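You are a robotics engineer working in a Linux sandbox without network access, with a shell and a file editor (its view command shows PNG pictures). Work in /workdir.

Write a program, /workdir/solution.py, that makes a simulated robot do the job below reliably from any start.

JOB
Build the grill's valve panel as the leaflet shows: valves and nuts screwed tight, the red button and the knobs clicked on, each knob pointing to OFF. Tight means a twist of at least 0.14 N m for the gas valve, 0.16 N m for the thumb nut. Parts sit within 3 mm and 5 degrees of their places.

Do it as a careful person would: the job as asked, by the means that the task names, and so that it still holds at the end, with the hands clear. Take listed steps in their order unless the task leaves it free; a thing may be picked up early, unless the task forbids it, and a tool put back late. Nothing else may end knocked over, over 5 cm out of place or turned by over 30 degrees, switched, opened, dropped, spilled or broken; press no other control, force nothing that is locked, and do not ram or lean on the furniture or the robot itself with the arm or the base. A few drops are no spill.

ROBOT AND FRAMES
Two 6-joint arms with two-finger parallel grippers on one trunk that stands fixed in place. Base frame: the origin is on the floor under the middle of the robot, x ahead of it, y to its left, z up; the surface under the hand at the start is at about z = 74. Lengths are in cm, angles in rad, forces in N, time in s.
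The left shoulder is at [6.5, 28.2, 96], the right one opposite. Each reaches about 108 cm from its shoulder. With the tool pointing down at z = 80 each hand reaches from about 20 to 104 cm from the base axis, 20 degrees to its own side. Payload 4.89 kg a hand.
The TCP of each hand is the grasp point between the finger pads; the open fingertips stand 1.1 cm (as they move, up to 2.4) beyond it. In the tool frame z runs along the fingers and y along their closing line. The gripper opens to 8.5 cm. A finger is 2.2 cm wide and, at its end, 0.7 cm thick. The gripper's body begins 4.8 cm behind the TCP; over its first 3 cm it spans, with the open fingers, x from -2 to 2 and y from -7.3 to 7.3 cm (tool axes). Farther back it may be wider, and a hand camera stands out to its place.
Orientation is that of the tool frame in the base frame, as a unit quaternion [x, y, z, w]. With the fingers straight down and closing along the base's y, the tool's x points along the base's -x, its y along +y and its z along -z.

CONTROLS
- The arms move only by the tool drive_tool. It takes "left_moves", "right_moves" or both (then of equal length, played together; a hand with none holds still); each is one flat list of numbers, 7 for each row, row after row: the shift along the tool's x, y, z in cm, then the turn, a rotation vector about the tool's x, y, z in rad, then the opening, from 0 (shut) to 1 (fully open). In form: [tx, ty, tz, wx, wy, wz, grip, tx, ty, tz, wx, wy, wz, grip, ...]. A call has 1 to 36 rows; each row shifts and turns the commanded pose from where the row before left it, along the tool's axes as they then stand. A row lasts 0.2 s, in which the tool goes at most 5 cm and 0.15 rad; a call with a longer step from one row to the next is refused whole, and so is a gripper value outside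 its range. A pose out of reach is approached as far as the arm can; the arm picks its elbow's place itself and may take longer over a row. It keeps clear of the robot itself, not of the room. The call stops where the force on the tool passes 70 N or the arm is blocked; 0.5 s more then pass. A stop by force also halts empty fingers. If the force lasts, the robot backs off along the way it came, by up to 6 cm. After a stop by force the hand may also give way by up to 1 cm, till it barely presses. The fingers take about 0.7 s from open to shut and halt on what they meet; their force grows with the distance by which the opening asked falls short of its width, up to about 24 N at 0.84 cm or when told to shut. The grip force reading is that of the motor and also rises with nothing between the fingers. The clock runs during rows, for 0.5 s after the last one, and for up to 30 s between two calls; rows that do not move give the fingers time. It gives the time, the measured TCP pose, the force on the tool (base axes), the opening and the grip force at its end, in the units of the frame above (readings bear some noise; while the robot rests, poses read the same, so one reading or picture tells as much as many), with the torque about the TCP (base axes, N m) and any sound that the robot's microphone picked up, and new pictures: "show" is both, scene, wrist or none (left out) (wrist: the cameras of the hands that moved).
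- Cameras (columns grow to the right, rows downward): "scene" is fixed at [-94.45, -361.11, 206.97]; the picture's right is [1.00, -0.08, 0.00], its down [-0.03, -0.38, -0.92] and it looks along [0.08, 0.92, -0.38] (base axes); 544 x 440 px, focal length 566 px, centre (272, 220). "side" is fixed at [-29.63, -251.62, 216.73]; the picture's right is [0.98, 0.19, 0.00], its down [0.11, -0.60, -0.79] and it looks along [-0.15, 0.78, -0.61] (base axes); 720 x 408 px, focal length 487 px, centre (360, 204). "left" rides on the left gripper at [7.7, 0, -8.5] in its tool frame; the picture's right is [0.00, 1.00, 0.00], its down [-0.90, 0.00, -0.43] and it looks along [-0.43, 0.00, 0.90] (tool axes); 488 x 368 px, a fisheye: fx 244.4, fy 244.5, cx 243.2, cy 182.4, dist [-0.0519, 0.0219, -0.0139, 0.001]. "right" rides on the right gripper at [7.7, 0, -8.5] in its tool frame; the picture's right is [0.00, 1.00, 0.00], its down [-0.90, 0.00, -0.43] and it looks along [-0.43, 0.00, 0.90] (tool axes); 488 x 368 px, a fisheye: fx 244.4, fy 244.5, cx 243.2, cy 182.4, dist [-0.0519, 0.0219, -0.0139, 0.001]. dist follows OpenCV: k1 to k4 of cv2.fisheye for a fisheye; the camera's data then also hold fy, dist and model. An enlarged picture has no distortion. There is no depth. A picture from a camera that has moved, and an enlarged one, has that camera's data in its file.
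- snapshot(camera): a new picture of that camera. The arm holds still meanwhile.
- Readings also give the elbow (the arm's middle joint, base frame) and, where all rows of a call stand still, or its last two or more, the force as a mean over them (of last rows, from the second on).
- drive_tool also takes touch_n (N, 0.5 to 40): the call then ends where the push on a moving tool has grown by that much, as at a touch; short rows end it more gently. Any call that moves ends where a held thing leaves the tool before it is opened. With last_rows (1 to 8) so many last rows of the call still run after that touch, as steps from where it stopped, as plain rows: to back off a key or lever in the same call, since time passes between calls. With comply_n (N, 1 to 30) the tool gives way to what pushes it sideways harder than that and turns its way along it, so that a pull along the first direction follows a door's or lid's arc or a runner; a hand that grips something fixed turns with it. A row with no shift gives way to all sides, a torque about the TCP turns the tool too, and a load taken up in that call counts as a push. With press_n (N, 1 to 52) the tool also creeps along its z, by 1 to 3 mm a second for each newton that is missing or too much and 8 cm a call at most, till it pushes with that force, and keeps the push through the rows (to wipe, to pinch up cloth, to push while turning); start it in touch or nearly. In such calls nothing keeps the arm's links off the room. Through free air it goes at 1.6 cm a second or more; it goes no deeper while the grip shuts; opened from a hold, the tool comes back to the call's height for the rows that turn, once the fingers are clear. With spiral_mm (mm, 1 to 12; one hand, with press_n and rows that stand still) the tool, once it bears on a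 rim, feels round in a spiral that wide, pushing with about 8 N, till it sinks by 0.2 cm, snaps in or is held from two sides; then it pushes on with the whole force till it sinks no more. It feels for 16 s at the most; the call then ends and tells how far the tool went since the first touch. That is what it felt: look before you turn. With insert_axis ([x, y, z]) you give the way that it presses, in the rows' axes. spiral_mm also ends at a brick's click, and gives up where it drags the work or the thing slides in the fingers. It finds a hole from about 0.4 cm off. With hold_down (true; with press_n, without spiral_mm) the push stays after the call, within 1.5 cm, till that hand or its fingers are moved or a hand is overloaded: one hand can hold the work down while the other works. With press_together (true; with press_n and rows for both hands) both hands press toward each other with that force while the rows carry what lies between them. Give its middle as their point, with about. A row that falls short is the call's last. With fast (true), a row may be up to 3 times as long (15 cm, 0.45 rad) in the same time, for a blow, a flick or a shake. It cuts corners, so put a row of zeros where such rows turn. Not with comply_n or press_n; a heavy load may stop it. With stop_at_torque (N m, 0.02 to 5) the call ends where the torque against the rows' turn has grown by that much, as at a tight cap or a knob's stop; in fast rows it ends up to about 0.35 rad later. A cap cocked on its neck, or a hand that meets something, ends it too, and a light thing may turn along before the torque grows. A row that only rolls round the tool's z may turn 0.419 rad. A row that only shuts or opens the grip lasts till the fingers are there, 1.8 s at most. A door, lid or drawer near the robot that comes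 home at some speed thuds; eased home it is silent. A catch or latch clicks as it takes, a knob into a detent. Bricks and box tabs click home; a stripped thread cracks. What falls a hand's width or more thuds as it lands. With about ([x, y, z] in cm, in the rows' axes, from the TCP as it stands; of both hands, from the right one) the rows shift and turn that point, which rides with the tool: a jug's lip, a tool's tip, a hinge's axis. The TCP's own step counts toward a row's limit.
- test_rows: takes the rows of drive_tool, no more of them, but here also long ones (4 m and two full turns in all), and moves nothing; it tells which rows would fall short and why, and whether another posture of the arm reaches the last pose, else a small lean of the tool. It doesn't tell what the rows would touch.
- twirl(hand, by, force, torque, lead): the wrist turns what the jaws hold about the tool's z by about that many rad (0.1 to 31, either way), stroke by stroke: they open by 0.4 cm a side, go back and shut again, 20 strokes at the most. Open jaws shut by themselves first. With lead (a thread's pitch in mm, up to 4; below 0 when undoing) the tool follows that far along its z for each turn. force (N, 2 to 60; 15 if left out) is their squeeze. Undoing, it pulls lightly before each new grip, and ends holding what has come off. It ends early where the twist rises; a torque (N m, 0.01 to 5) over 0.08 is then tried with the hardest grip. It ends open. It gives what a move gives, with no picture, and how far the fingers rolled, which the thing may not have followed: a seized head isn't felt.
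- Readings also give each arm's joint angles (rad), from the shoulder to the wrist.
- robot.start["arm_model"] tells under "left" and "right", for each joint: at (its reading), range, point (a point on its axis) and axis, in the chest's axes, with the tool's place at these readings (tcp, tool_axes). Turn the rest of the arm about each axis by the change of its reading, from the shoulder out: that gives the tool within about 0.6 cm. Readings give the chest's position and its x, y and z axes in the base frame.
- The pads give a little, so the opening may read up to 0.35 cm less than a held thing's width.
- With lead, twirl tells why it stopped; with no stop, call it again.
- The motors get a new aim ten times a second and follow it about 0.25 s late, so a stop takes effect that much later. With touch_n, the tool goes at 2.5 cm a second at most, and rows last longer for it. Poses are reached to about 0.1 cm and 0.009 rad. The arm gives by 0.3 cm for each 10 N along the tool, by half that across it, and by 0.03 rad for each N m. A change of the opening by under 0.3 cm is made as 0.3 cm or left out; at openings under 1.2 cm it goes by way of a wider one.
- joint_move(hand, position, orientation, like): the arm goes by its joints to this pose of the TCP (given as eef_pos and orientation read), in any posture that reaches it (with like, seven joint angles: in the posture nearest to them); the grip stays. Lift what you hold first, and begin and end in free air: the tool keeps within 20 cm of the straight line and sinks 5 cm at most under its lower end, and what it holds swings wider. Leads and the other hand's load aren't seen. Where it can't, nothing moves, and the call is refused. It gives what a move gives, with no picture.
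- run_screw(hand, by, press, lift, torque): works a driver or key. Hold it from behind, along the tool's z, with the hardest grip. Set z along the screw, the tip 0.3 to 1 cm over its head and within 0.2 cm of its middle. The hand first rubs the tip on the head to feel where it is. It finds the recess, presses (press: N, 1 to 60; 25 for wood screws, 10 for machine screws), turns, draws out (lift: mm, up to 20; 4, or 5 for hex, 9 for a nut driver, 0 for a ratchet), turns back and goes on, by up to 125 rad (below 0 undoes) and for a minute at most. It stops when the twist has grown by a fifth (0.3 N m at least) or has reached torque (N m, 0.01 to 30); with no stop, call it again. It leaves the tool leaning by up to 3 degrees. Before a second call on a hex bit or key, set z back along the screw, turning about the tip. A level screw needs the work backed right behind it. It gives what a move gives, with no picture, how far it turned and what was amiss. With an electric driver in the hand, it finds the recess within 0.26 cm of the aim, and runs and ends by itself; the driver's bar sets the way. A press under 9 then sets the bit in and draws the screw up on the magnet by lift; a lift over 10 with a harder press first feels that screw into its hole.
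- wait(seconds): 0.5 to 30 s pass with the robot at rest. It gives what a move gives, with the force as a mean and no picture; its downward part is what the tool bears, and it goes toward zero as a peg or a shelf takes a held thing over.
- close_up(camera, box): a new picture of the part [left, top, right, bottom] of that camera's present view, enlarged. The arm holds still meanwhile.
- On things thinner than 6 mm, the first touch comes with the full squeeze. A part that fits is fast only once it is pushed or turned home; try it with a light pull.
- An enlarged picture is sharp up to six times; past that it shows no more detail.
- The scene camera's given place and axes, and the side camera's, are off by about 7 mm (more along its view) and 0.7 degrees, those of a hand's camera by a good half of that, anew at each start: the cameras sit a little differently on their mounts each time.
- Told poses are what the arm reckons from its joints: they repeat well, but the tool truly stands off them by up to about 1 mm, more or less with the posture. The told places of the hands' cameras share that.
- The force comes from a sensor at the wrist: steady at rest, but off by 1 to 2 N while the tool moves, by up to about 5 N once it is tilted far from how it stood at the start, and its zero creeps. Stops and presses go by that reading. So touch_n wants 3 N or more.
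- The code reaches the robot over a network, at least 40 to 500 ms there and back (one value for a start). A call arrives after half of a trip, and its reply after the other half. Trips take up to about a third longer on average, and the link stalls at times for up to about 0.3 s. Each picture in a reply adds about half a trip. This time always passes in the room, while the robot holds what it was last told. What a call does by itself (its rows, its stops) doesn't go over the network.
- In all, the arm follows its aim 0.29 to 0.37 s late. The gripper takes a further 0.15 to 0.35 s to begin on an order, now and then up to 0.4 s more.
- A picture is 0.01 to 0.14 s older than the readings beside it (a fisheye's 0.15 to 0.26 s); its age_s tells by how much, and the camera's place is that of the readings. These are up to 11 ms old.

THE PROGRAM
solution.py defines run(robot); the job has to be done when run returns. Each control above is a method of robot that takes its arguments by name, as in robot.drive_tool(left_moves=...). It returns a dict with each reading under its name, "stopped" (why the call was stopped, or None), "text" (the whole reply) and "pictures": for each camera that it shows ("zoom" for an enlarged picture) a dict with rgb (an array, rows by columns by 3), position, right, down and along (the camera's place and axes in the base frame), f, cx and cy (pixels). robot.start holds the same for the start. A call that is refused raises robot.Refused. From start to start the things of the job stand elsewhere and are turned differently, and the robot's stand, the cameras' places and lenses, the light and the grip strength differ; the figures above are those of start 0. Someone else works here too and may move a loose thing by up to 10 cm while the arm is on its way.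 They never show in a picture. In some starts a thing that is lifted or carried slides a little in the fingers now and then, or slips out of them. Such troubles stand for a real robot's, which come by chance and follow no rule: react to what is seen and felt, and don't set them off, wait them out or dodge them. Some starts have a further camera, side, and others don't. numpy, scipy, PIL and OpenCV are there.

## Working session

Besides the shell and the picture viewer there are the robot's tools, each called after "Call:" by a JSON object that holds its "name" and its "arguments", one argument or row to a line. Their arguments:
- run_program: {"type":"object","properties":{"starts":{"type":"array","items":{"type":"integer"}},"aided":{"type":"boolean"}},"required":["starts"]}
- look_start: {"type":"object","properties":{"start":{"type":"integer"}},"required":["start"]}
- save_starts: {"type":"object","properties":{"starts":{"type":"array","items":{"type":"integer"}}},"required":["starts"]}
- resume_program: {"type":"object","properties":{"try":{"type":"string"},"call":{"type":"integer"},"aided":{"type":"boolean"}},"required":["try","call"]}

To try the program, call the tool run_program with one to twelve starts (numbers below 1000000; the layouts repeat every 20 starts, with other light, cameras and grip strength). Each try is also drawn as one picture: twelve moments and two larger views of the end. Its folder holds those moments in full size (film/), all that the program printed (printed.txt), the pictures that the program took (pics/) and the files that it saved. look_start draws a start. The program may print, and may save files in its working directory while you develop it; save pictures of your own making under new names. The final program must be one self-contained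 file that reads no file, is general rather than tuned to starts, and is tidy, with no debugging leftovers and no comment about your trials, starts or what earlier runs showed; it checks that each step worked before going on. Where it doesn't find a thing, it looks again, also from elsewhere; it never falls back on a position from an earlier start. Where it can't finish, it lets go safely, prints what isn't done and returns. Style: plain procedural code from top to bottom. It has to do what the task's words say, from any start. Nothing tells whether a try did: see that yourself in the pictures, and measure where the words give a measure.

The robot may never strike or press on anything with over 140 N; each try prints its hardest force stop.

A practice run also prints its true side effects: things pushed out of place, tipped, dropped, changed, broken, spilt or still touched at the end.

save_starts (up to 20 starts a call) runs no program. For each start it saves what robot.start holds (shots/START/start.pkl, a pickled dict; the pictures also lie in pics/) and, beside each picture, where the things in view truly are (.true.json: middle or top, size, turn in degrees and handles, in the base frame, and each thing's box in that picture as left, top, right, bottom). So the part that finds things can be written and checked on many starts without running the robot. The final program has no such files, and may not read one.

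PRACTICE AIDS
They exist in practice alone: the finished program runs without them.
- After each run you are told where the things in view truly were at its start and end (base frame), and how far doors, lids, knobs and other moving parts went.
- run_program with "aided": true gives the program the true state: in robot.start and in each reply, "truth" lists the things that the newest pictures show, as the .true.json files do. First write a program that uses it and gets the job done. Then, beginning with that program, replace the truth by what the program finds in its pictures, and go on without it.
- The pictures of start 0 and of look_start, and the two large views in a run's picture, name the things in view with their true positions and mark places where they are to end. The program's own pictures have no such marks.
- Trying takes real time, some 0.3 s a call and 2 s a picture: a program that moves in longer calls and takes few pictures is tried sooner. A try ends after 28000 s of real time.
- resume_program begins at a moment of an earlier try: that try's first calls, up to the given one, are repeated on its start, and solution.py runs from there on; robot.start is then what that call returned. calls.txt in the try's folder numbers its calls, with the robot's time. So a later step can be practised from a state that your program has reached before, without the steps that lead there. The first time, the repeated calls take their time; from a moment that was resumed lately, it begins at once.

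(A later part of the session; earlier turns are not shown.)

```bash
cd /workdir; cat src/e_fit.py src/f_find.py src/g_arm.py
```

```text
# ---------------------------------------------------------------------------
# Pictures, and fitting a shape's edges to them
# ---------------------------------------------------------------------------


def as_view(picture, tool, width, mount):
    """A picture with what is needed to measure in it; mount is the camera's offset on the hand."""
    told = np.eye(4)
    axes = np.stack([picture["right"], picture["down"], picture["along"]], 1)
    told[:3, :3] = Rotation.from_matrix(axes).as_matrix()
    told[:3, 3] = picture["position"]
    view = {key: picture.get(key) for key in ("rgb", "f", "fy", "cx", "cy", "dist")}
    view.update(told=told, mount=mount, tool=tool, fingers=placed(finger_shape(width), tool),
                tone=cv2.GaussianBlur(np.sqrt(picture["rgb"].astype(np.float32) + 8), (0, 0), 0.9))
    return view


def camera_of(view):
    return view["told"] @ frame(view["mount"][:3], view["mount"][3:])


def project(view, points, camera=None):
    """The pixels of points in the base frame."""
    local = carry(inverse(camera_of(view) if camera is None else camera), points)
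    if view["dist"] is None:
        flat = local[..., :2] / np.maximum(local[..., 2:], 1e-3)
    else:
        angle = np.minimum(np.arctan2(norm(local[..., :2]), local[..., 2]), 1.4)
        bend = np.polyval([*view["dist"][::-1], 1], angle ** 2)
        flat = unit(local[..., :2]) * (angle * bend)[..., None]
    return flat * (view["f"], view["fy"] or view["f"]) + (view["cx"] - 0.5, view["cy"] - 0.5)


def in_picture(view, pixels, margin=3):
    height, width = view["rgb"].shape[:2]
    inside = np.all((pixels > margin) & (pixels < (width - 1 - margin, height - 1 - margin)), -1)
    if view["dist"] is not None:
        inside &= norm(pixels - (view["cx"], view["cy"])) < 0.96 * view["f"]
    return inside


def sample(image, pixels):
    """The image's values at an array of pixels with two or more axes."""
    grid = pixels.reshape(pixels.shape[0], -1, 2).astype(np.float32)
    values = cv2.remap(image, grid[..., 0], grid[..., 1], cv2.INTER_LINEAR, borderMode=cv2.BORDER_REPLICATE)
    return values.reshape(pixels.shape[:-1] + image.shape[2:])


def visible_edges(view, shape, pose, cover=()):
    """Edge points of the shape that the view can show: place, pixel, normal, trust, pixels per cm."""
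    edges = np.vstack([part["edges"] for part in shape])
    eye = camera_of(view)[:3, 3]
    own_eye = carry(inverse(pose), eye)
    facing = [np.sum((own_eye - edges[:, :3]) * edges[:, k:k + 3], 1) > 0 for k in (6, 9)]
    edges = edges[np.where(edges[:, 12] > 0, facing[0] | facing[1], facing[0] ^ facing[1])]
    edges = edges[in_picture(view, project(view, carry(pose, edges[:, :3])))]
    edges = edges[~hidden(edges[:, :3], own_eye, shape)]
    edges = edges[~hidden(carry(pose, edges[:, :3]), eye, [*view["fingers"], *cover])]
    points = carry(pose, edges[:, :3])
    pixels = project(view, points)
    along = (project(view, carry(pose, edges[:, :3] + 0.01 * edges[:, 3:6])) - pixels) / 0.01
    across = unit(np.cross(edges[:, 3:6] @ pose[:3, :3].T, points - eye))
    normals = unit(along[:, ::-1] * (1, -1))
    scale = np.abs(np.sum((project(view, points + 0.01 * across) - pixels) * normals, 1)) / 0.01
    return edges[:, :3], pixels, normals, edges[:, 13] * np.minimum(1, 1.5 * norm(along) / scale), scale


def edge_offsets(view, pixels, normals, spread):
    """How far along each normal the picture has an edge, within about spread pixels, and how surely."""
    reach = int(np.ceil(2.5 * spread.max())) + 2
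    steps = np.arange(-reach, reach + 1)
    lines = pixels[:, None] + steps[:, None] * normals[:, None]
    aside = 1.2 * (normals[:, ::-1] * (1, -1))[:, None]
    profile = sum(sample(view["tone"], lines + k * aside) for k in (-1, 0, 1)) / 3
    slope = norm(profile[:, 2:] - profile[:, :-2]) / 2
    before, here, after = slope[:, :-2], slope[:, 1:-1], slope[:, 2:]
    offsets = steps[2:-2] + np.clip(0.5 * (before - after) / (before - 2 * here + after - 1e-9), -0.5, 0.5)
    strength = np.where((here >= before) & (here > after), here ** 2 / (here ** 2 + 0.12 ** 2), 0)
    weights = strength * np.sqrt(here) * np.exp(-0.5 * (offsets / spread[:, None]) ** 2)
    total = weights.sum(1)
    return (weights * offsets).sum(1) / (total + 1e-9), total / (total + 0.15)


def nudged(pose, change):
    """The pose shifted, and turned about its own origin, along the base axes."""
    moved = shifted(pose, change[:3])
    moved[:3, :3] = frame(turn=change[3:6])[:3, :3] @ pose[:3, :3]
    return moved


def fit(views, shape, pose, freedom, slack=0.3, cover=(), mount_freedom=None):
    """Move the shape till its edges lie on those of the views; gives the pose and the share that match.

    freedom is how far each of the six shifts and turns may be expected to go, slack how far
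    (cm) the edges may be off at first. With mount_freedom, the camera's mount is fitted too.
    """
    freedom = np.concatenate([freedom, np.zeros(6) if mount_freedom is None else mount_freedom])
    free = np.flatnonzero(freedom)
    mount = views[0]["mount"]
    first_pose, first_mount, change = pose, mount.copy(), np.zeros(12)
    match = 0.0
    for width in [*np.geomspace(slack, 0.02, 3 + int(3 * np.log(slack / 0.02))), 0.02, 0.02]:
        system, target = np.diag(freedom[free] ** -2.0), -change[free] / freedom[free] ** 2
        found, sought = 0.0, 1e-9
        for view in views:
            points, pixels, normals, trust, scale = visible_edges(view, shape, pose, cover)
            if len(points) < 4:
                continue
            spread = np.maximum(width * scale, 0.9)
            offsets, sure = edge_offsets(view, pixels, normals, spread)
            rates = []
            for step in 1e-4 * np.eye(12)[free]:
                camera = camera_of(view) @ frame(step[6:9], step[9:])
                moved = project(view, carry(nudged(pose, step), points), camera)
                rates.append(np.sum((moved - pixels) * normals, 1) / 1e-4)
            rates = np.reshape(rates, (len(free), len(points)))
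            weighted = rates * trust * sure / (2 * spread) ** 2
            system, target = system + weighted @ rates.T, target + weighted @ offsets
            found, sought = found + trust @ sure, sought + trust.sum()
        change[free] += np.linalg.solve(system, target)
        pose, match = nudged(first_pose, change), found / max(sought, 12)
        mount[:] = first_mount + change[6:]
    return pose, match


def best_fit(views, shape, poses, freedom, slack, cover=()):
    """The best of the fits from each of the poses."""
    return max((fit(views, shape, pose, freedom, slack, cover) for pose in poses), key=lambda found: found[1])


# ---------------------------------------------------------------------------
# Finding things on the table
# ---------------------------------------------------------------------------

CELL = 0.3
GRID = np.stack(np.meshgrid(np.arange(12, 100, CELL), np.arange(-60, 75, CELL), [TABLE], indexing="ij"), -1)[:, :, 0]

# Logarithms of red to green, green to blue and brightness, less those of the table.
COLOURS = {
    "table": ((-0.06, -0.05, -0.4), (0.05, 0.07, 0.27)),
    "manifold": ((-0.17, -0.28, -0.25), (-0.05, -0.09, 0.35)),
    "plate": ((-0.45, -0.18, -0.6), (-0.16, 0.02, 0.4)),
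    "leaflet": ((-0.4, -0.3, -1.5), (0.0, -0.06, 0.7)),
    "board": ((0.04, 0.06, -0.8), (0.7, 0.25, 0.35)),
    "washer": ((0.22, -0.06, -0.9), (0.6, 0.25, 0.2)),
    "valve": ((-0.05, 0.25, -1.0), (0.3, 1.5, 0.7)),
    "nut": ((-0.14, -0.26, -0.2), (0.0, -0.05, 0.7)),
    "knob": ((-0.18, -0.3, -1.5), (-0.03, -0.08, -0.22)),
    "button": ((0.35, -0.28, -1.0), (1.1, 0.02, 0.2))}
# The patch of colour that a thing shows from above: length, width and height.
PATCHES = {
    "manifold": (29, 3.6, 3.6), "plate": (30.6, 5.8, 1.7), "leaflet": (42, 8, 0), "board": (17, 5, 1.0),
    "washer": (2.2, 2.2, 0.3), "valve": (2.8, 2.8, 1.7), "nut": (2.2, 2.2, 1.3), "knob": (3.0, 3.0, 1.8),
    "button": (1.8, 1.8, 1.3)}
# The tilts at which a part may rest: upright, leaning on something, on its side, overturned.
TILTS = {"washer": (0, 0.5, 1.0), "valve": (0, np.pi / 2), "nut": (0, 0.35, np.pi / 2, np.pi),
         "knob": (0, 0.35, 1.7, np.pi), "button": (0, 0.35, np.pi / 2, np.pi)}
PEG_HEIGHT = 2.0


def tinted(view):
    """The view's colours against the table's, and which of its pixels can show the table."""
    if "tint" not in view:
        eye, usable = camera_of(view)[:3, 3], np.zeros(view["rgb"].shape[:2], np.uint8)
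        usable[in_picture(view, np.indices(usable.shape[::-1]).T)] = 1
        for part in view["fingers"]:
            pixels = project(view, filled([part])).astype(np.int32)
            cv2.fillConvexPoly(usable, cv2.convexHull(pixels), 0)
        red, green, blue = cv2.split(np.log(cv2.GaussianBlur(view["rgb"].astype(np.float32), (0, 0), 0.8) + 12))
        tint = cv2.merge([red - green, green - blue, green])
        pixels = project(view, GRID[45:190:3, 110:350:3])
        near = (sample(usable, pixels) > 0) & (norm(GRID[45:190:3, 110:350:3, :2] - eye[:2]) < 35)
        colours = sample(tint, pixels)[near]
        typical = np.median(colours, 0)
        for reach in (0.1, 0.05, 0.03):
            misfit = norm((colours - typical)[:, :2])
            typical = np.median(colours[misfit <= max(reach, np.percentile(misfit, 20))], 0)
        view.update(tint=tint - typical, usable=cv2.erode(usable, np.ones((7, 7))).astype(np.float32))
    return view["tint"], view["usable"]


def top_views(views, colour, height):
    """For each view and each cell of the grid: whether it has the colour at that height, and the view's weight."""
    shares, weights = [], []
    for view in views:
        tint, usable = tinted(view)
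        points, (low, high) = GRID + np.multiply.outer(height, (0, 0, 1)), COLOURS[colour]
        pixels = project(view, points)
        shares.append(sample(np.all((tint > low) & (tint < high), -1).astype(np.float32), pixels))
        weights.append(sample(usable, pixels) * unit(camera_of(view)[:3, 3] - points)[..., 2] ** 12)
    return np.array(shares), np.array(weights, np.float32)


def top_view(views, colour, height):
    shares, weights = top_views(views, colour, height)
    return np.sum(shares * weights, 0) / (weights.sum(0) + 0.01)


def likely_places(views, kind, allowed, lift=0.0, alone=True):
    """Poses that high over the table, best first, where a patch like this kind's stands out; alone: from bare table."""
    length, width, height = PATCHES[kind]
    share, bare = top_view(views, kind, height + lift), top_view(views, "table", height + lift)
    reach = np.arange(-int((length / 2 + 3) / CELL), int((length / 2 + 3) / CELL) + 1) * CELL
    x, y = np.meshgrid(reach, reach, indexing="ij")
    yaws, scores = np.arange(0, np.pi, 0.04) if length > width else [0.0], []
    for yaw in yaws:
        along, across = x * np.cos(yaw) + y * np.sin(yaw), y * np.cos(yaw) - x * np.sin(yaw)
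        outside = np.maximum(abs(along) - length / 2, abs(across) - width / 2)
        if length == width:
            outside = np.hypot(x, y) - width / 2
        rim = (outside > 0.3) & (outside < 1.8) & ((across > 0) | (kind != "leaflet"))
        inner, rim = (outside < 0) / np.sum(outside < 0), rim / rim.sum()
        around = np.minimum(1, 0.2 + 1.2 * cv2.filter2D(bare, -1, rim)) if alone else 1
        scores.append(cv2.filter2D(share, -1, inner - rim) * around)
    score, turn, places = np.max(scores, 0) * allowed, np.argmax(scores, 0), []
    spots = GRID + np.multiply.outer(lift, (0, 0, 1))
    while len(places) < 8 and score.max() > 0.15:
        cell = np.unravel_index(score.argmax(), score.shape)
        places.append((upright(spots[cell], yaws[turn[cell]]), score[cell]))
        score[norm(GRID - GRID[cell]) < max(width, length / 2)] = 0
    return places


def resting_poses(kind, place, tilt=0):
    """The poses that a thing may have at that tilt where its patch was seen."""
    yaws = {"manifold": (0, np.pi), "plate": (0, np.pi), "valve": np.arange(3) * np.pi / 9}.get(kind, [0])
    if 0 < tilt < np.pi:
        yaws = np.arange(0, 2 * np.pi, np.pi / 8 if tilt > 1 else np.pi / 3)
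    rest = grounded(SHAPES[kind], frame(turn=(0, tilt, 0))) if tilt else np.eye(4)
    return [place @ upright((0, 0, 0), yaw) @ rest for yaw in yaws]


def nearest_views(views, pose, count):
    seeing = [view for view in views if sample(tinted(view)[1], project(view, pose[None, None, :3, 3]))[0, 0] > 0.5]
    return sorted(seeing, key=lambda view: norm((camera_of(view) - pose)[:2, 3]))[:count]


def footprint(things, margin):
    """The cells of the grid under or near these things."""
    free = np.ones(GRID.shape[:2], np.uint8)
    for thing in things:
        for part in thing["shape"]:
            cells = (corners_of([part], thing["pose"]) - GRID[0, 0])[:, 1::-1] / CELL
            cv2.fillConvexPoly(free, cv2.convexHull(np.round(cells).astype(np.int32)), 0)
    return cv2.distanceTransform(free, cv2.DIST_L2, 5) * CELL <= margin


def candidates(views, kind, shape, places):
    """Things of this kind fitted at the places, the most convincing first."""
    found = []
    for place, score in places:
        near = nearest_views(views, place, 2)
        if near and score > 0.3:
            poses = resting_poses(kind, place) + (resting_poses(kind, place, np.pi / 2) if kind == "valve" else [])
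            pose, match = best_fit(near, shape, poses, (1, 1, 0.1, 0, 0, 0.2), 0.4)
            found.append({"kind": kind, "shape": shape, "pose": pose, "match": match, "score": score})
    return sorted(found, key=lambda thing: -thing["match"] * thing["score"])


def find_things(views, assembly, loose):
    """The manifold with all that is mounted on it, the furnishings, and the loose parts named in the list."""
    places = likely_places(views, "manifold", True)
    if "plate" not in loose:
        lift = SEATS["plate"][1]
        places = [(shifted(place, (0, 0, -lift)), score) for place, score in likely_places(views, "plate", True, lift)]
    things = candidates(views, "manifold", assembly, places[:2])[:1]
    for kind in ("plate", "leaflet", "board", "washer", "valve", "button", "knob", "nut"):
        count = loose.count(kind) if kind in SEATS else 1
        if count:
            taken = footprint([thing for thing in things if (thing["kind"], kind) != ("board", "washer")], 0.6)
            places = likely_places(views, kind, ~taken, PEG_HEIGHT if kind == "washer" else 0, kind != "washer")
            things += candidates(views, kind, SHAPES[kind], places[:count + 1])[:count]
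    return things


def stray_places(views, things, kind, taken):
    """Places on the table and on broad tops where a part of this kind may have come to rest, the higher first."""
    lift = np.zeros(GRID.shape[:2])
    for thing in things:
        for part in thing["shape"] if thing["kind"] in ("manifold", "board", "plate") else []:
            if np.ptp(part["corners"], axis=0)[:2].min() > 1.7:
                cells = footprint([{"shape": [part], "pose": thing["pose"]}], 0.35)
                lift[cells] = np.maximum(lift[cells], corners_of([part], thing["pose"])[:, 2].max() - TABLE)
    places = likely_places(views, kind, ~footprint(taken, 0.6), lift, False)
    return [place for place, score in sorted(places, key=lambda found: -found[1] - 0.04 * found[0][2, 3])]


def clutter_of(views, things):
    """Points over whatever else stands on the table; the wider it is, the taller it is taken to be."""
    shares, weights = top_views(views, "table", 0)
    bare = np.take_along_axis(shares, weights.argmax(0)[None], 0)[0] > 0.5
    tall = [thing for thing in things if thing["kind"] == "manifold"]
    taken = ~bare & (weights.max(0) > 0.02) & ~footprint(things, 1.5) & ~footprint(tall, 4.5)
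    depth = cv2.distanceTransform(taken.astype(np.uint8), cv2.DIST_L2, 5) * CELL
    return GRID[taken] + np.outer(np.minimum(3 + 1.8 * depth[taken], 28), (0, 0, 1))


# ---------------------------------------------------------------------------
# Moving the arms
# ---------------------------------------------------------------------------

DOWN = np.diag([-1.0, 1.0, -1.0, 1.0])
FULL_WIDTH = 8.5
# The front and the top of the beam that carries the arms, with a margin.
STAND = (17.0, 84.0)


def pointing_down(position, yaw=0.0):
    """The tool's pose with the fingers down; at yaw 0 the camera is on the robot's side."""
    return upright(position, yaw) @ DOWN


def note(arm, reply):
    """Keep the arm's readings from a reply."""
    side = arm["side"]
    arm["tool"] = frame(reply[side + "_eef_pos"], Rotation.from_quat(reply[side + "_orientation"]).as_rotvec())
    arm["joints"] = np.array(reply[side + "_joint angles"])
    arm["width"] = reply[side + "_grip_width"]
    arm["force"] = np.array(reply[side + "_force"])
    arm["torque"] = np.array(reply[side + "_torque"])
    if arm["load"] and "snap" in str(reply.get("heard")):
        arm["load"]["clicked"] = True
    return reply


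def new_arm(robot, side):
    model, chest = robot.start["arm_model"][side], np.array(robot.start["chest position"])
    arm = {"robot": robot, "side": side, "outward": 1 if side == "left" else -1, "model": model, "chest": chest,
           "base": chest + model["point"][0], "mount": np.zeros(6), "calibrated": False, "opening": FULL_WIDTH,
           "load": None, "swing": 0.0, "barred": []}
    note(arm, robot.start)
    arm["aim"] = arm["tool"]
    return arm


def holds(arm, kind):
    return arm["load"] is not None and arm["load"]["kind"] == kind


def linkage(arm, joints):
    """The tool's pose, and a point and the axis of each joint, at these joint angles."""
    model, carried, points, axes = arm["model"], frame(arm["chest"]), [], []
    for point, axis, turn in zip(np.array(model["point"]), np.array(model["axis"]), joints - model["at"]):
        points.append(carry(carried, point))
        axes.append(carried[:3, :3] @ axis)
        step = np.eye(4)
        step[:3, :3] = cv2.Rodrigues(axis * turn)[0]
        step[:3, 3] = point - step[:3, :3] @ point
        carried = carried @ step
    tool = frame(model["tcp"])
    tool[:3, :3] = np.transpose(model["tool_axes"])
    return carried @ tool, np.array(points), np.array(axes)


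def joints_for(arm, goal):
    """Joint angles for a tool pose, in the posture that the arm began in; None if it is too far."""
    joints = np.array(arm["model"]["at"])
    tool, points, axes = linkage(arm, joints)
    bearings = [np.arctan2(*(pose[1::-1, 3] - points[0, 1::-1])) for pose in (tool, goal)]
    joints[0] += axes[0, 2] * (bearings[1] - bearings[0])
    joints[6] += turn_of(inverse(linkage(arm, joints)[0]) @ goal)[2] * np.sign(axes[6] @ tool[:3, 2])
    for _ in range(25):
        tool, points, axes = linkage(arm, joints)
        miss = np.concatenate([(goal - tool)[:3, 3] / 40, turn_of(goal @ inverse(tool))])
        if norm(miss) < 1e-4:
            joints[6] = wrap(joints[6])
            return joints
        rates = np.vstack([np.cross(axes, tool[:3, 3] - points).T / 40, axes.T])
        step = np.linalg.solve(rates.T @ rates + 1e-4 * np.eye(7), rates.T @ miss)
        joints += step * min(1, 0.5 / np.abs(step).max())
    return None


def reaches(arm, tool):
    """Whether the joints allow this pose, clear of the table, the upper arm, the stand and the other arm's base."""
    joints = joints_for(arm, tool)
    ways = [offset(tool, pose) for pose in arm["barred"]]
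    if joints is None or any(norm(way[:2]) < 4 and norm(way[3:]) < 0.3 for way in ways):
        return False
    low, high = np.transpose(arm["model"]["range"])
    spare = np.array([0.1, 0.1, -1, 0.12, 0.1, 0.1, 0.15])
    _, points, axes = linkage(arm, joints)
    shoulder, upper_arm, wrist = points[1], np.cross(axes[3], np.cross(points[3] - points[1], axes[3])), points[4:]
    balls = hand_balls(FULL_WIDTH)
    middles, radii = carry(tool, balls[:, :3]), balls[:, 3:]
    return (np.all((joints > low + spare) & (joints < high - spare))
            and wrist[0, 2] > TABLE + 14
            and np.all(norm(middles[:, None] - np.linspace(shoulder, shoulder + upper_arm, 12)) - radii > 8.6)
            and np.all(np.any((middles - radii)[:, ::2] > STAND, 1))
            and norm(wrist[:, :2] - arm["base"][:2] * (1, -1)).min() > 21)


def rows_for(arm, poses):
    steps = [inverse(before) @ pose for before, pose in zip([arm["aim"], *poses], poses)]
    rows = [[*step[:3, 3], *turn_of(step), arm["opening"] / FULL_WIDTH] for step in steps]
    return {arm["side"] + "_moves": np.ravel(rows).tolist()}


def offset(pose, goal):
    """The shift and the turn, along the base axes, from the pose to the goal."""
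    return np.concatenate([(goal - pose)[:3, 3], turn_of(goal @ inverse(pose))])


def drive(arm, poses, **options):
    """Play a list of tool poses as rows, at the arm's present opening; gives the last reply."""
    for first in range(0, len(poses), 36):
        batch = poses[first:first + 36]
        reply = note(arm, arm["robot"].drive_tool(**rows_for(arm, batch), **options))
        lag = offset(batch[-1], arm["tool"])
        if reply["stopped"] or "press_n" in options or norm(lag[:3]) > 0.2 or norm(lag[3:]) > 0.012:
            arm["aim"] = arm["tool"]
        else:
            arm["aim"] = nudged(batch[-1], 0.25 * lag)
        if arm["load"] and (arm["width"] < 1 or "left the tool" in (reply["stopped"] or "")):
            lost, arm["load"] = arm["load"], None
            raise Trouble(f"the {lost['kind']} slipped out of the fingers")
        if "out of reach" in reply["text"] and not reply["stopped"] and norm(lag[:3]) > 0.3:
            arm["barred"].append(batch[-1])
        if reply["stopped"] or norm(lag[:3]) > 1 or norm(lag[3:]) > 0.1:
            break
    return reply


def line(arm, start, goal, pace):
    """Poses along a straight line, pace cm apart at most; the wrist turns the way that its joints allow."""
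    way = offset(start, goal)
    ends = [joints_for(arm, pose) if norm(way[:2]) > 5 or norm(way[3:]) > 0.3 else None for pose in (start, goal)]
    by_joints = ends[0] is not None and ends[1] is not None
    sweep = norm(way[3:]) + (np.sum(np.abs(ends[1] - ends[0])[[0, 5, 6]]) if by_joints else 0)
    fine = []
    for share in np.linspace(0, 1, 4 + int(norm(way[:3]) / pace * 4 + sweep / 0.03))[1:-1]:
        pose = nudged(start, share * way)
        if by_joints:
            pose[:3, :3] = linkage(arm, ends[0] + share * (ends[1] - ends[0]))[0][:3, :3]
        fine.append(pose)
    poses = [start]
    for pose, following in zip(fine, [*fine[1:], goal]):
        step = offset(poses[-1], following)
        if norm(step[:3]) > pace or norm(step[3:]) > 0.14:
            poses.append(pose)
    return [*poses[1:], goal]


def route(arm, goals, pace):
    poses = [arm["aim"]]
    for goal in goals:
        poses += line(arm, poses[-1], goal, pace)
    return poses[1:]


def move(arm, *goals, pace=4.0, rest=1):
    """Go through the goals in straight lines and rest some rows at the last."""
    reply = drive(arm, route(arm, goals, pace) + [goals[-1]] * rest)
    if not reply["stopped"] and 0.3 < norm(offset(arm["tool"], goals[-1])[:3]) < 1.5:
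        reply = drive(arm, route(arm, goals[-1:], pace) + [goals[-1]] * rest)
    miss = offset(arm["tool"], goals[-1])
    if reply["stopped"] or norm(miss[:3]) > 0.6 or norm(miss[3:]) > 0.06:
        raise Trouble(f"the {arm['side']} hand stopped short: {reply['stopped'] or 'out of reach'}")


def feel(arm, goal, force, pace):
    """Go toward the goal till the tool meets something; gives how far above the goal it ended."""
    drive(arm, route(arm, [goal], pace), touch_n=force)
    return (arm["tool"] - goal)[2, 3]


def press(arm, force, **options):
    """Push down with this force; the arm gives by 0.03 cm for each newton."""
    drive(arm, [arm["aim"]] * 6, press_n=force, **options)
    arm["aim"] = shifted(arm["tool"], (0, 0, -0.03 * arm["force"][2]))


def set_fingers(arm, width):
    arm["opening"] = min(width, FULL_WIDTH)
    drive(arm, [arm["aim"]] * 3)


def settle(arm, goal):
    """Go to the goal and trim the tool's place till it reads within a few tenths of a millimetre."""
    move(arm, goal, pace=1.5)
    for _ in range(3):
        miss = offset(arm["tool"], goal)
        if norm(miss[:2]) < 0.06 and norm(miss[3:]) < (0.005 if holds(arm, "plate") else 0.012):
            return
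        drive(arm, [nudged(arm["aim"], 0.7 * miss)])


def snapshot(arm):
    picture = arm["robot"].snapshot(camera=arm["side"])["pictures"][arm["side"]]
    arm["lens"] = as_view(picture, arm["tool"], arm["width"], arm["mount"])
    if arm["load"]:
        arm["lens"]["fingers"] += placed(arm["load"]["shape"], arm["tool"] @ arm["hold"])
    arm["camera"] = inverse(arm["tool"]) @ arm["lens"]["told"]
    return arm["lens"]


def close_up(arm, points, margin=0.8):
    """An enlarged picture that holds the points, with a margin in cm."""
    lens, camera = arm["lens"], arm["tool"] @ arm["camera"] @ frame(arm["mount"][:3], arm["mount"][3:])
    pixels = project(lens, points, camera)
    middle = (pixels.min(0) + pixels.max(0)) / 2
    half = max(40, np.ptp(pixels, axis=0).max() / 2 + margin * lens["f"] / norm(points - camera[:3, 3]).min())
    size = np.array(lens["rgb"].shape[1::-1])
    middle = np.clip(middle, 20, size - 20)
    box = np.concatenate([np.maximum(middle - half, 0), np.minimum(middle + half, size)])
    picture = arm["robot"].close_up(camera=arm["side"], box=[int(x) for x in box])["pictures"]["zoom"]
    return as_view(picture, arm["tool"], arm["width"], arm["mount"])
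```

```bash
cd /workdir; cat src/h_room.py src/i_look.py
```

```text
# ---------------------------------------------------------------------------
# Room for the hand
# ---------------------------------------------------------------------------

HIGH = TABLE + 32
AMPLE = 1.5


def obstacles(bench, without=None):
    clouds = [carry(thing["pose"], filled(thing["shape"])) for thing in bench["things"] if thing is not without]
    return cKDTree(np.vstack([*clouds, bench["clutter"]]))


def clearance(room, pose, balls):
    return np.min(room.query(carry(pose, balls[:, :3]), distance_upper_bound=10)[0] - balls[:, 3])


def roomiest(arm, room, tools, width):
    """Of the tool poses within reach, the one that leaves the hand most room, and that room."""
    balls = hand_balls(width)
    gaps = np.array([min(AMPLE, *(clearance(room, shifted(tool, (0, 0, rise)), balls) for rise in (0, 2, 4, 6)))
                     for tool in tools])
    for k in np.argsort([0.1 * norm(turn_of(tool @ DOWN)) for tool in tools] - gaps):
        if reaches(arm, tools[k]) and reaches(arm, shifted(tools[k], (0, 0, 8))):
            return tools[k], gaps[k]
    return None, -np.inf


def at_height(pose, height):
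    return shifted(pose, (0, 0, height - pose[2, 3]))


def raised(pose, height):
    return at_height(pose, max(height, pose[2, 3]))


def park(arm, swing=0.0):
    """Rest the hand at its own side, with the arm swung back by that much."""
    rest = pointing_down((47, 17 * arm["outward"], HIGH - arm["base"][2]))
    turns = np.linspace(arm["swing"], swing, 2 + int(abs(swing - arm["swing"]) / 0.3))
    spots = [upright(arm["base"], turn * arm["outward"]) @ rest for turn in turns]
    if norm(offset(arm["tool"], spots[-1])) > 1:
        move(arm, raised(arm["aim"], HIGH), *spots)
        arm["swing"] = swing


def call_on(bench, arm, goal):
    """Clear the way for this arm: the other one parks, and swings back if the goal is near its shoulder."""
    other = next(other for other in bench["arms"] if other is not arm)
    park(other, 1.75 if norm(goal[:2, 3] - other["base"][:2]) < 52 else other["swing"])
    if arm["swing"]:
        park(arm)


def clear_height(room, pose, balls, gap):
    """The height from which upward the hand is clear of everything, and that gap over the table."""
    floor = TABLE + gap - np.min(balls[:, :3] @ pose[2, :3] - balls[:, 3])
    for height in np.arange(floor, HIGH, 1.5)[::-1]:
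        if clearance(room, at_height(pose, height), balls) < 2:
            return height + 1.5
    return floor


def cleared(bench, tool):
    """The tool pose, raised as far as the hand needs to be clear of everything."""
    return raised(tool, clear_height(obstacles(bench), tool, hand_balls(FULL_WIDTH), 0))


def travel(bench, arm, goal):
    """Go to the goal over whatever is in the way; a load is carried low, so that it cannot fall far."""
    call_on(bench, arm, goal)
    room, balls = obstacles(bench, arm["load"]), hand_balls(max(arm["width"], arm["opening"]))
    poses = [arm["aim"], *line(arm, arm["aim"], goal, 4)]
    heights = np.array([pose[2, 3] for pose in poses])
    if arm["load"]:
        balls = np.vstack([balls, np.pad(carry(arm["hold"], filled(arm["load"]["shape"])[::7]), ((0, 0), (0, 1)))])
        heights[1:-1] = TABLE
    heights = np.maximum(heights, [clear_height(room, pose, balls, 3 if arm["load"] else 6.5) for pose in poses])
    apart = np.abs(np.arange(len(poses)) - np.arange(len(poses))[:, None])
    heights = np.max(heights - 2.5 * np.maximum(apart - 1, 0), 1)
    move(arm, *[at_height(pose, height) for pose, height in zip(poses, heights)], goal, rest=2)


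# ---------------------------------------------------------------------------
# Looking at the table and at single things
# ---------------------------------------------------------------------------

GOOD_MATCH = 0.55
LEVEL = (0.5, 0.5, 0.1, 0, 0, 0.1)
ANY_WAY = (0.3, 0.3, 0.2, 0.05, 0.05, 0.1)
LOOSELY = (0.5, 0.5, 0.2, 0.2, 0.2, 0.2)


def first(bench, kind):
    return next((thing for thing in bench["things"] if thing["kind"] == kind), None)


def manifold_solids(bench):
    return placed(bench["assembly"], first(bench, "manifold")["pose"])


def is_tipped(thing):
    return tilt_of(thing["pose"]) > 0.2


def is_overturned(thing):
    return tilt_of(thing["pose"]) > 2.4


def take_stock(bench):
    """Note what lies where in the pictures of the last survey."""
    assembly, todo = bench["assembly"], bench["todo"]
    if bench["on_pin"]:
        (kind, x), todo = todo[0], todo[1:]
        assembly = assembly + placed(SHAPES[kind], frame((x, 0, SEATS[kind][1])))
    things = find_things(bench["views"], assembly, [kind for kind, _ in todo])
    loads = [arm["load"] for arm in bench["arms"] if arm["load"]]
    bench["things"], bench["clutter"] = loads + things, clutter_of(bench["views"], things)
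    if not first(bench, "manifold"):
        bench["on_pin"] = None
        raise Trouble("the manifold is not to be seen")
    first(bench, "manifold")["shape"] = bench["assembly"]
    if not bench["spots"]:
        bench["spots"] = [corners_of(thing["shape"], thing["pose"]) for thing in things if thing["kind"] != "leaflet"]


def survey(bench):
    """Photograph the table from above with both hands, from other places each time."""
    count = bench["surveys"]
    ahead, aside = min(count, 1) * np.array([4 * np.cos(2.4 * count), 5 * np.sin(2.4 * count)])
    bench["views"], bench["surveys"] = [], count + 1
    for arm in bench["arms"]:
        for x, y, yaw in ((63, 36, 1.3), (63, 10, 1.3), (41, 10, 0), (41, 36, 0)):
            spot = pointing_down((x + ahead, (y + aside) * arm["outward"], HIGH), -(count % 2) * yaw * arm["outward"])
            call_on(bench, arm, spot)
            move(arm, raised(arm["aim"], HIGH), spot, rest=2)
            bench["views"].append(snapshot(arm))
    take_stock(bench)


def examine(bench, kind, place):
    """The part at this place, however it rests, from pictures of three sides; None if it is not there."""
    tools = [cleared(bench, pointing_down(place[:3, 3] + (0, 0, 9), yaw)) for yaw in (-1.3, 0, 1.3)]
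    shape, views = SHAPES[kind], []
    arm = max(bench["arms"], key=lambda arm: (sum(reaches(arm, tool) for tool in tools), arm["outward"] * place[1, 3]))
    for tool in tools:
        if reaches(arm, tool):
            travel(bench, arm, tool)
            views.append(close_up(arm, corners_of(shape, place), 2.5))
    if not views:
        return None
    cover, found = manifold_solids(bench), []
    for slack in (0.7, 0.25):
        for tilt in TILTS[kind]:
            freedom = LOOSELY if 0 < tilt < 1.2 else (0.5, 0.5, 0.2, 0, 0, 0.25)
            pose, match = best_fit(views, shape, resting_poses(kind, place, tilt), freedom, slack, cover)
            afloat = abs(corners_of(shape, pose)[:, 2].min() - place[2, 3])
            found.append((match - 0.2 * min(afloat, 0.6) - (0.08 if 0 < tilt < 1.2 else 0), match, pose))
        _, match, pose = max(found, key=lambda entry: entry[0])
        place = upright((*middle_of(shape, pose)[:2], place[2, 3]))
    return {"kind": kind, "shape": shape, "pose": pose} if match > GOOD_MATCH - 0.1 else None


def find_strays(bench, kind):
    """After a mishap, look closely for the loose parts of this kind, wherever and however they have come to rest."""
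    manifold, steps = first(bench, "manifold"), [step for step in STEPS if step[0] == kind]
    seats = [manifold["pose"] @ frame((x, 0, 0)) for step, x in steps if (step, x) not in bench["todo"]]
    known = [{"shape": SHAPES[kind], "pose": seat} for seat in seats]
    for place in stray_places(bench["views"], bench["things"], kind, known):
        if len(known) < len(steps) and all(norm((place - thing["pose"])[:2, 3]) > 1.5 for thing in known):
            thing = examine(bench, kind, place)
            known += [thing] if thing and all(norm((thing["pose"] - other["pose"])[:2, 3]) > 1 for other in known) else []
    bench["things"] = [thing for thing in bench["things"] if thing["kind"] != kind] + known[len(seats):]
    bench["clutter"] = clutter_of(bench["views"], bench["things"])


def half_views(arm, pose, top):
    """Enlarged pictures of the two halves of the plate or the manifold."""
    return [close_up(arm, carry(pose, [(x, y, top) for x in (0, end) for y in (-2.9, 2.9)])) for end in (-15, 15)]


def calibrate(bench, arm):
    """Find how the camera sits on the hand, from views of the plate with the hand turned and tilted."""
    plate, pairs = first(bench, "plate"), []
    if plate is None:
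        raise Trouble("the plate is not to be seen")
    side = np.copysign(1.5, plate["pose"][1, 3])
    for yaw, lean in ((-side, 0), (0, 0), (side, 0), (side, -0.5)):
        travel(bench, arm, upright(plate["pose"][:3, 3], yaw) @ frame(turn=(0, lean, 0)) @ pointing_down((0, 0, 14)))
        pairs.append(half_views(arm, plate["pose"], 1.7))
    arm["mount"][:] = 0
    pose = fit(sum(pairs, []), PLATE, plate["pose"], (1, 1, 0.15, 0, 0, 0.1), 0.7,
               mount_freedom=(0.4, 0.4, 0.4, 0.01, 0.01, 0.01))[0]
    for pair in pairs:
        own_pose, match = fit(pair, PLATE, pose, LEVEL, 0.15)
        if match < GOOD_MATCH or norm(offset(pose, own_pose)) > 0.25:
            arm["mount"][:] = 0
            raise Trouble("the pictures of the plate disagree")
    plate["pose"], arm["calibrated"] = pose, True


def pointer_found(view, pose):
    """The knob's pose, turned so that its pointer lies on the bright mark."""
    yaws = np.arange(0, 2 * np.pi, 0.04)
    marks = [carry(pose @ upright((0, 0, 0), yaw), [(0, y, 2.38) for y in (0.5, 0.7, 0.9, 1.1)]) for yaw in yaws]
    brightness = sample(view["tone"], project(view, np.array(marks))).sum((1, 2))
    smooth = sum(np.roll(brightness, k) for k in range(-4, 5))
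    return pose @ upright((0, 0, 0), yaws[smooth.argmax()])


def measure(arm, thing, freedom=LEVEL, cover=()):
    """Correct a thing's pose from enlarged pictures."""
    kind, shape, pose = thing["kind"], thing["shape"], thing["pose"]
    views = half_views(arm, pose, 1.7) if kind == "plate" else [close_up(arm, corners_of(shape, pose), 1.5)]
    poses = resting_poses(kind, pose) if kind == "plate" else [pose]
    pose, match = best_fit(views, shape, poses, freedom, 0.5, cover)
    if kind == "knob" and not is_tipped(thing):
        thing["shape"] = KNOB + POINTER
        pose, match = fit(views, thing["shape"], pointer_found(views[0], pose), freedom, 0.08, cover)
    if match < GOOD_MATCH:
        raise Trouble(f"the {kind} is not where it should be")
    thing["pose"] = pose


def measure_manifold(bench, arm, pivot, cover=()):
    """Correct the pose of the manifold, which may have turned about a place along it; gives whether it was found."""
    manifold, about = first(bench, "manifold"), frame((pivot, 0, 0))
    poses = [manifold["pose"] @ about @ upright((0, 0, 0), turn) @ inverse(about) for turn in np.arange(-3, 2) * 0.045]
    pose, match = best_fit(half_views(arm, manifold["pose"], 6.5), manifold["shape"], poses, LEVEL, 0.35, cover)
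    if match > GOOD_MATCH + 0.05:
        manifold["pose"] = pose
    return match > GOOD_MATCH + 0.05
```

```bash
cd /workdir; cat src/j_hand.py
```

```text
# ---------------------------------------------------------------------------
# Taking things up and setting them down
# ---------------------------------------------------------------------------

# An upright part: the width between the fingers, and the height of their tips on the part.
GRIPS = {"washer": (2.28, -0.2), "valve": (2.57, 0.7), "plate": (5.8, 0.3),
         "nut": (2.38, 0.3), "knob": (2.98, 0.7), "button": (1.89, 0.25)}
# A tipped part: the width between the fingers, where along its axis they aim, and how far below that they end.
TIPPED_GRIPS = {"washer": (2.28, 0.19, 1.0), "valve": (2.97, 1.55, 1.0), "nut": (2.38, 1.4, 1.0),
                "knob": (2.98, 1.85, 1.0), "button": (1.89, 1.3, 1.0)}
OVERTURNED_GRIPS = {"nut": (2.38, 0, 1.3), "knob": (3.6, 0.28, 1.1), "button": (1.89, 0.9, 0.65)}
LEEWAY = 1.4
# The hand's leans; the first has the camera low, and ends with it high when it has turned a part.
LEANS = (-0.57, -0.3, 0.0, 0.3, 0.57)


def grip_sizes(thing):
    return (OVERTURNED_GRIPS if is_overturned(thing) else TIPPED_GRIPS if is_tipped(thing) else GRIPS)[thing["kind"]]


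def aimed_at(point, floor, yaw, lean, width):
    """The tool pose that aims at the point and has the lowest corners of the fingertips at the floor."""
    depth = (point[2] - floor - 1.1 * abs(np.sin(lean))) / np.cos(lean)
    return upright(point, yaw) @ frame(turn=(0, lean, 0)) @ pointing_down((0, 0, finger_tip(width) - depth))


def upright_grips(thing, makeshift=False):
    """Tool poses, in the part's frame, that hold it upright; makeshift ones only serve to get it out of a corner."""
    kind, (width, tips) = thing["kind"], GRIPS[thing["kind"]]
    if abs(lowest(thing) - TABLE - PEG_HEIGHT) > 0.3:
        tips = max(tips, 0.06)
    yaws = {"plate": [0, np.pi], "valve": np.pi / 6 + np.arange(6) * np.pi / 3}.get(kind, np.arange(24) * np.pi / 12)
    leans = LEANS if makeshift and kind != "washer" else [0]
    shifts = (0, -0.6, 0.6) if makeshift and kind == "washer" else [0]
    return [aimed_at((0, 0, tips + 1.2), tips, yaw, lean, width) @ frame((shift, 0, 0))
            for shift in shifts for yaw in yaws for lean in leans]


def tipped_grips(thing, makeshift=False):
    """Tool poses, in the part's frame, with which a tipped part can be turned toward upright, or makeshift ones."""
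    pose, (width, along, depth) = thing["pose"], grip_sizes(thing)
    point, yaw = carry(pose, (0, 0, along)), np.arctan2(*-pose[1::-1, 2])
    turns = np.arange(12) * np.pi / 6 if is_overturned(thing) else (0, np.pi) if makeshift else [0]
    leans = LEANS if makeshift else [max(LEANS[0], -tilt_of(pose) / 2)]
    floor = max(lowest(thing) + 0.12, point[2] - depth)
    return [inverse(pose) @ aimed_at(point, floor, yaw + turn, lean, width) for turn in turns for lean in leans]


def lowest(thing):
    return corners_of(thing["shape"], thing["pose"])[:, 2].min()


def plan_hold(bench, thing, grips, places=None, arms=None):
    """The arm and the tool pose with the most room to take the thing, and that room; it has to reach a place too."""
    room, plans = obstacles(bench, thing), []
    spots = [thing["pose"], *(places or [])[:1]]
    for arm in arms or bench["arms"]:
        usable = [grip for grip in grips if places is None or any(reaches(arm, place @ grip) for place in places)]
        tool, gap = roomiest(arm, room, [thing["pose"] @ grip for grip in usable], grip_sizes(thing)[0] + LEEWAY)
        stretch = max(norm(spot[:2, 3] - arm["base"][:2]) for spot in spots)
        plans.append((gap - 0.01 * stretch, arm, tool, gap))
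    return max(plans, key=lambda plan: plan[0])[1:]


def grasp(bench, thing, grips, places=None):
    """Look closely at the thing and grip it; gives the arm that holds it."""
    kind, width = thing["kind"], grip_sizes(thing)[0]
    arm, tool, _ = plan_hold(bench, thing, grips, places)
    if tool is None:
        raise Trouble(f"the {kind} is out of reach")
    arm["opening"] = FULL_WIDTH if kind == "plate" else width + 3
    travel(bench, arm, cleared(bench, shifted(tool, (0, 0, 10 if kind == "plate" else 6.5))))
    measure(arm, thing, ANY_WAY if kind == "plate" and bench["failures"] else LEVEL, manifold_solids(bench))
    arm, tool, _ = plan_hold(bench, thing, grips, places, [arm])
    if tool is None:
        raise Trouble(f"the {kind} is out of reach")
    arm["opening"] = width + LEEWAY
    settle(arm, raised(tool, arm["aim"][2, 3]))
    if feel(arm, tool, 6, 0.5) > 0.25:
        raise Trouble(f"the fingers met something on their way to the {kind}")
    set_fingers(arm, 0)
    if abs(arm["width"] - width) > 0.35:
        raise Trouble(f"the fingers did not get the {kind}")
    arm["load"], arm["hold"] = thing, inverse(arm["tool"]) @ thing["pose"]
    thing["resting"] = grounded(thing["shape"], thing["pose"])
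    return arm


def take(bench, thing, grips, places=None):
    """Grip the thing and lift it; gives the arm that holds it."""
    arm = grasp(bench, thing, grips, places)
    move(arm, shifted(arm["aim"], (0, 0, 3)), pace=1.5)
    return arm


def let_go(arm, rise=4.0):
    """Open the fingers and draw them up; gives the thing that they held, at the pose where it was left."""
    thing, arm["load"] = arm["load"], None
    thing["pose"] = arm["tool"] @ arm["hold"]
    set_fingers(arm, arm["width"] + 1.1)
    move(arm, shifted(arm["aim"], (0, 0, rise)), pace=2, rest=2)
    return thing


def measure_hold(arm, view):
    """Correct how the load sits in the hand; gives whether the view shows it."""
    thing, before = arm["load"], arm["tool"] @ arm["hold"]
    pose, match = fit([view], thing["shape"], before, ANY_WAY, 0.25)
    if match < GOOD_MATCH + 0.1:
        slides = [arm["tool"] @ frame((x, 0, z)) @ arm["hold"] @ frame(turn=inverse(arm["hold"])[:3, 1] * tip)
                  for x in (-0.5, 0, 0.5) for z in (0, 0.6) for tip in (-0.2, 0, 0.2)]
        pose, match = best_fit([view], thing["shape"], slides, ANY_WAY, 0.25)
    if match < GOOD_MATCH:
        return False
    if tilt_of(inverse(before) @ pose) < {"plate": 0, "washer": 0.1}.get(thing["kind"], 0.05):
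        before[:3, 3] = pose[:3, 3]
        pose = fit([view], thing["shape"], before, LEVEL, 0.1)[0]
    arm["hold"] = inverse(arm["tool"]) @ pose
    return True


def load_view(arm):
    """An enlarged picture of what the hand holds."""
    if holds(arm, "plate"):
        return close_up(arm, carry(arm["tool"], [(x, y, 0.5) for x in (-7, 9) for y in (-3, 3)]))
    return close_up(arm, corners_of(arm["load"]["shape"], arm["tool"] @ arm["hold"]))


def free_place(bench, arm, resting, next_grip):
    """A pose for the load on the bare table, near the hand, with room for the present grip and the next."""
    thing, balls = arm["load"], hand_balls(arm["width"] + 1.7)
    room, area = obstacles(bench, thing), cv2.convexHull(np.vstack(bench["spots"])[:, :2].astype(np.float32))
    body, grips = np.pad(filled(thing["shape"])[::5], ((0, 0), (0, 1))), [inverse(arm["hold"]), next_grip]
    spots = [spot for spot in GRID[::8, ::8].reshape(-1, 3) if cv2.pointPolygonTest(area, tuple(spot[:2]), True) > 0]
    for spot in sorted(spots, key=lambda spot: norm(spot - arm["tool"][:3, 3])):
        places = [upright(spot, yaw) @ resting for yaw in np.arange(12) * np.pi / 6]
        for place in sorted(places, key=lambda place: norm(offset(arm["tool"], place @ grips[0])[3:])):
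            tools = [place @ grip for grip in grips]
            if (clearance(room, place, body) > (1 if holds(arm, "plate") else 3.5)
                    and all(clearance(room, tool, balls) > AMPLE for tool in tools)
                    and all(reaches(arm, shifted(tool, shift)) for tool in tools
                            for shift in ((0, 0, -0.5), (-1.5, 0, -0.5), (0, 0, 10)))):
                return place
    raise Trouble(f"there is no room to set the {thing['kind']} down")


def set_down(bench, arm, resting, next_grip):
    """Put the load on a free place of the table, resting in the given way."""
    place = free_place(bench, arm, resting, next_grip)
    travel(bench, arm, shifted(place @ inverse(arm["hold"]), (0, 0, 2)))
    seen = measure_hold(arm, load_view(arm))
    tool = place @ inverse(arm["hold"])
    move(arm, shifted(tool, (0, 0, 0.8 if seen else 2)), pace=1.5)
    feel(arm, shifted(tool, (0, 0, -0.5)), 3, 0.2)
    let_go(arm, 6)["pose"][2, 3] = place[2, 3]


def make_room(bench, thing, wanted, grips, least, places=None):
    """If the wanted grips leave the hand less room than that, carry the thing into the open with any of the grips."""
    if plan_hold(bench, thing, wanted, places)[2] < min(least, plan_hold(bench, thing, grips)[2] - 0.2):
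        arm = take(bench, thing, grips)
        set_down(bench, arm, thing["resting"], wanted[0])


def turn_up(bench, thing):
    """Lay an overturned part on its side, or set a tipped one on its underside."""
    make_room(bench, thing, tipped_grips(thing), tipped_grips(thing, True), 0.8)
    arm = take(bench, thing, tipped_grips(thing))
    if is_overturned(thing):
        turn = arm["tool"][:3, 1] * (np.pi - TILTS[thing["kind"]][-2])
        lying = grounded(thing["shape"], frame(turn=turn) @ thing["pose"])
        set_down(bench, arm, lying, tipped_grips({**thing, "pose": lying})[0])
    else:
        set_down(bench, arm, np.eye(4), upright_grips(thing)[0])
```

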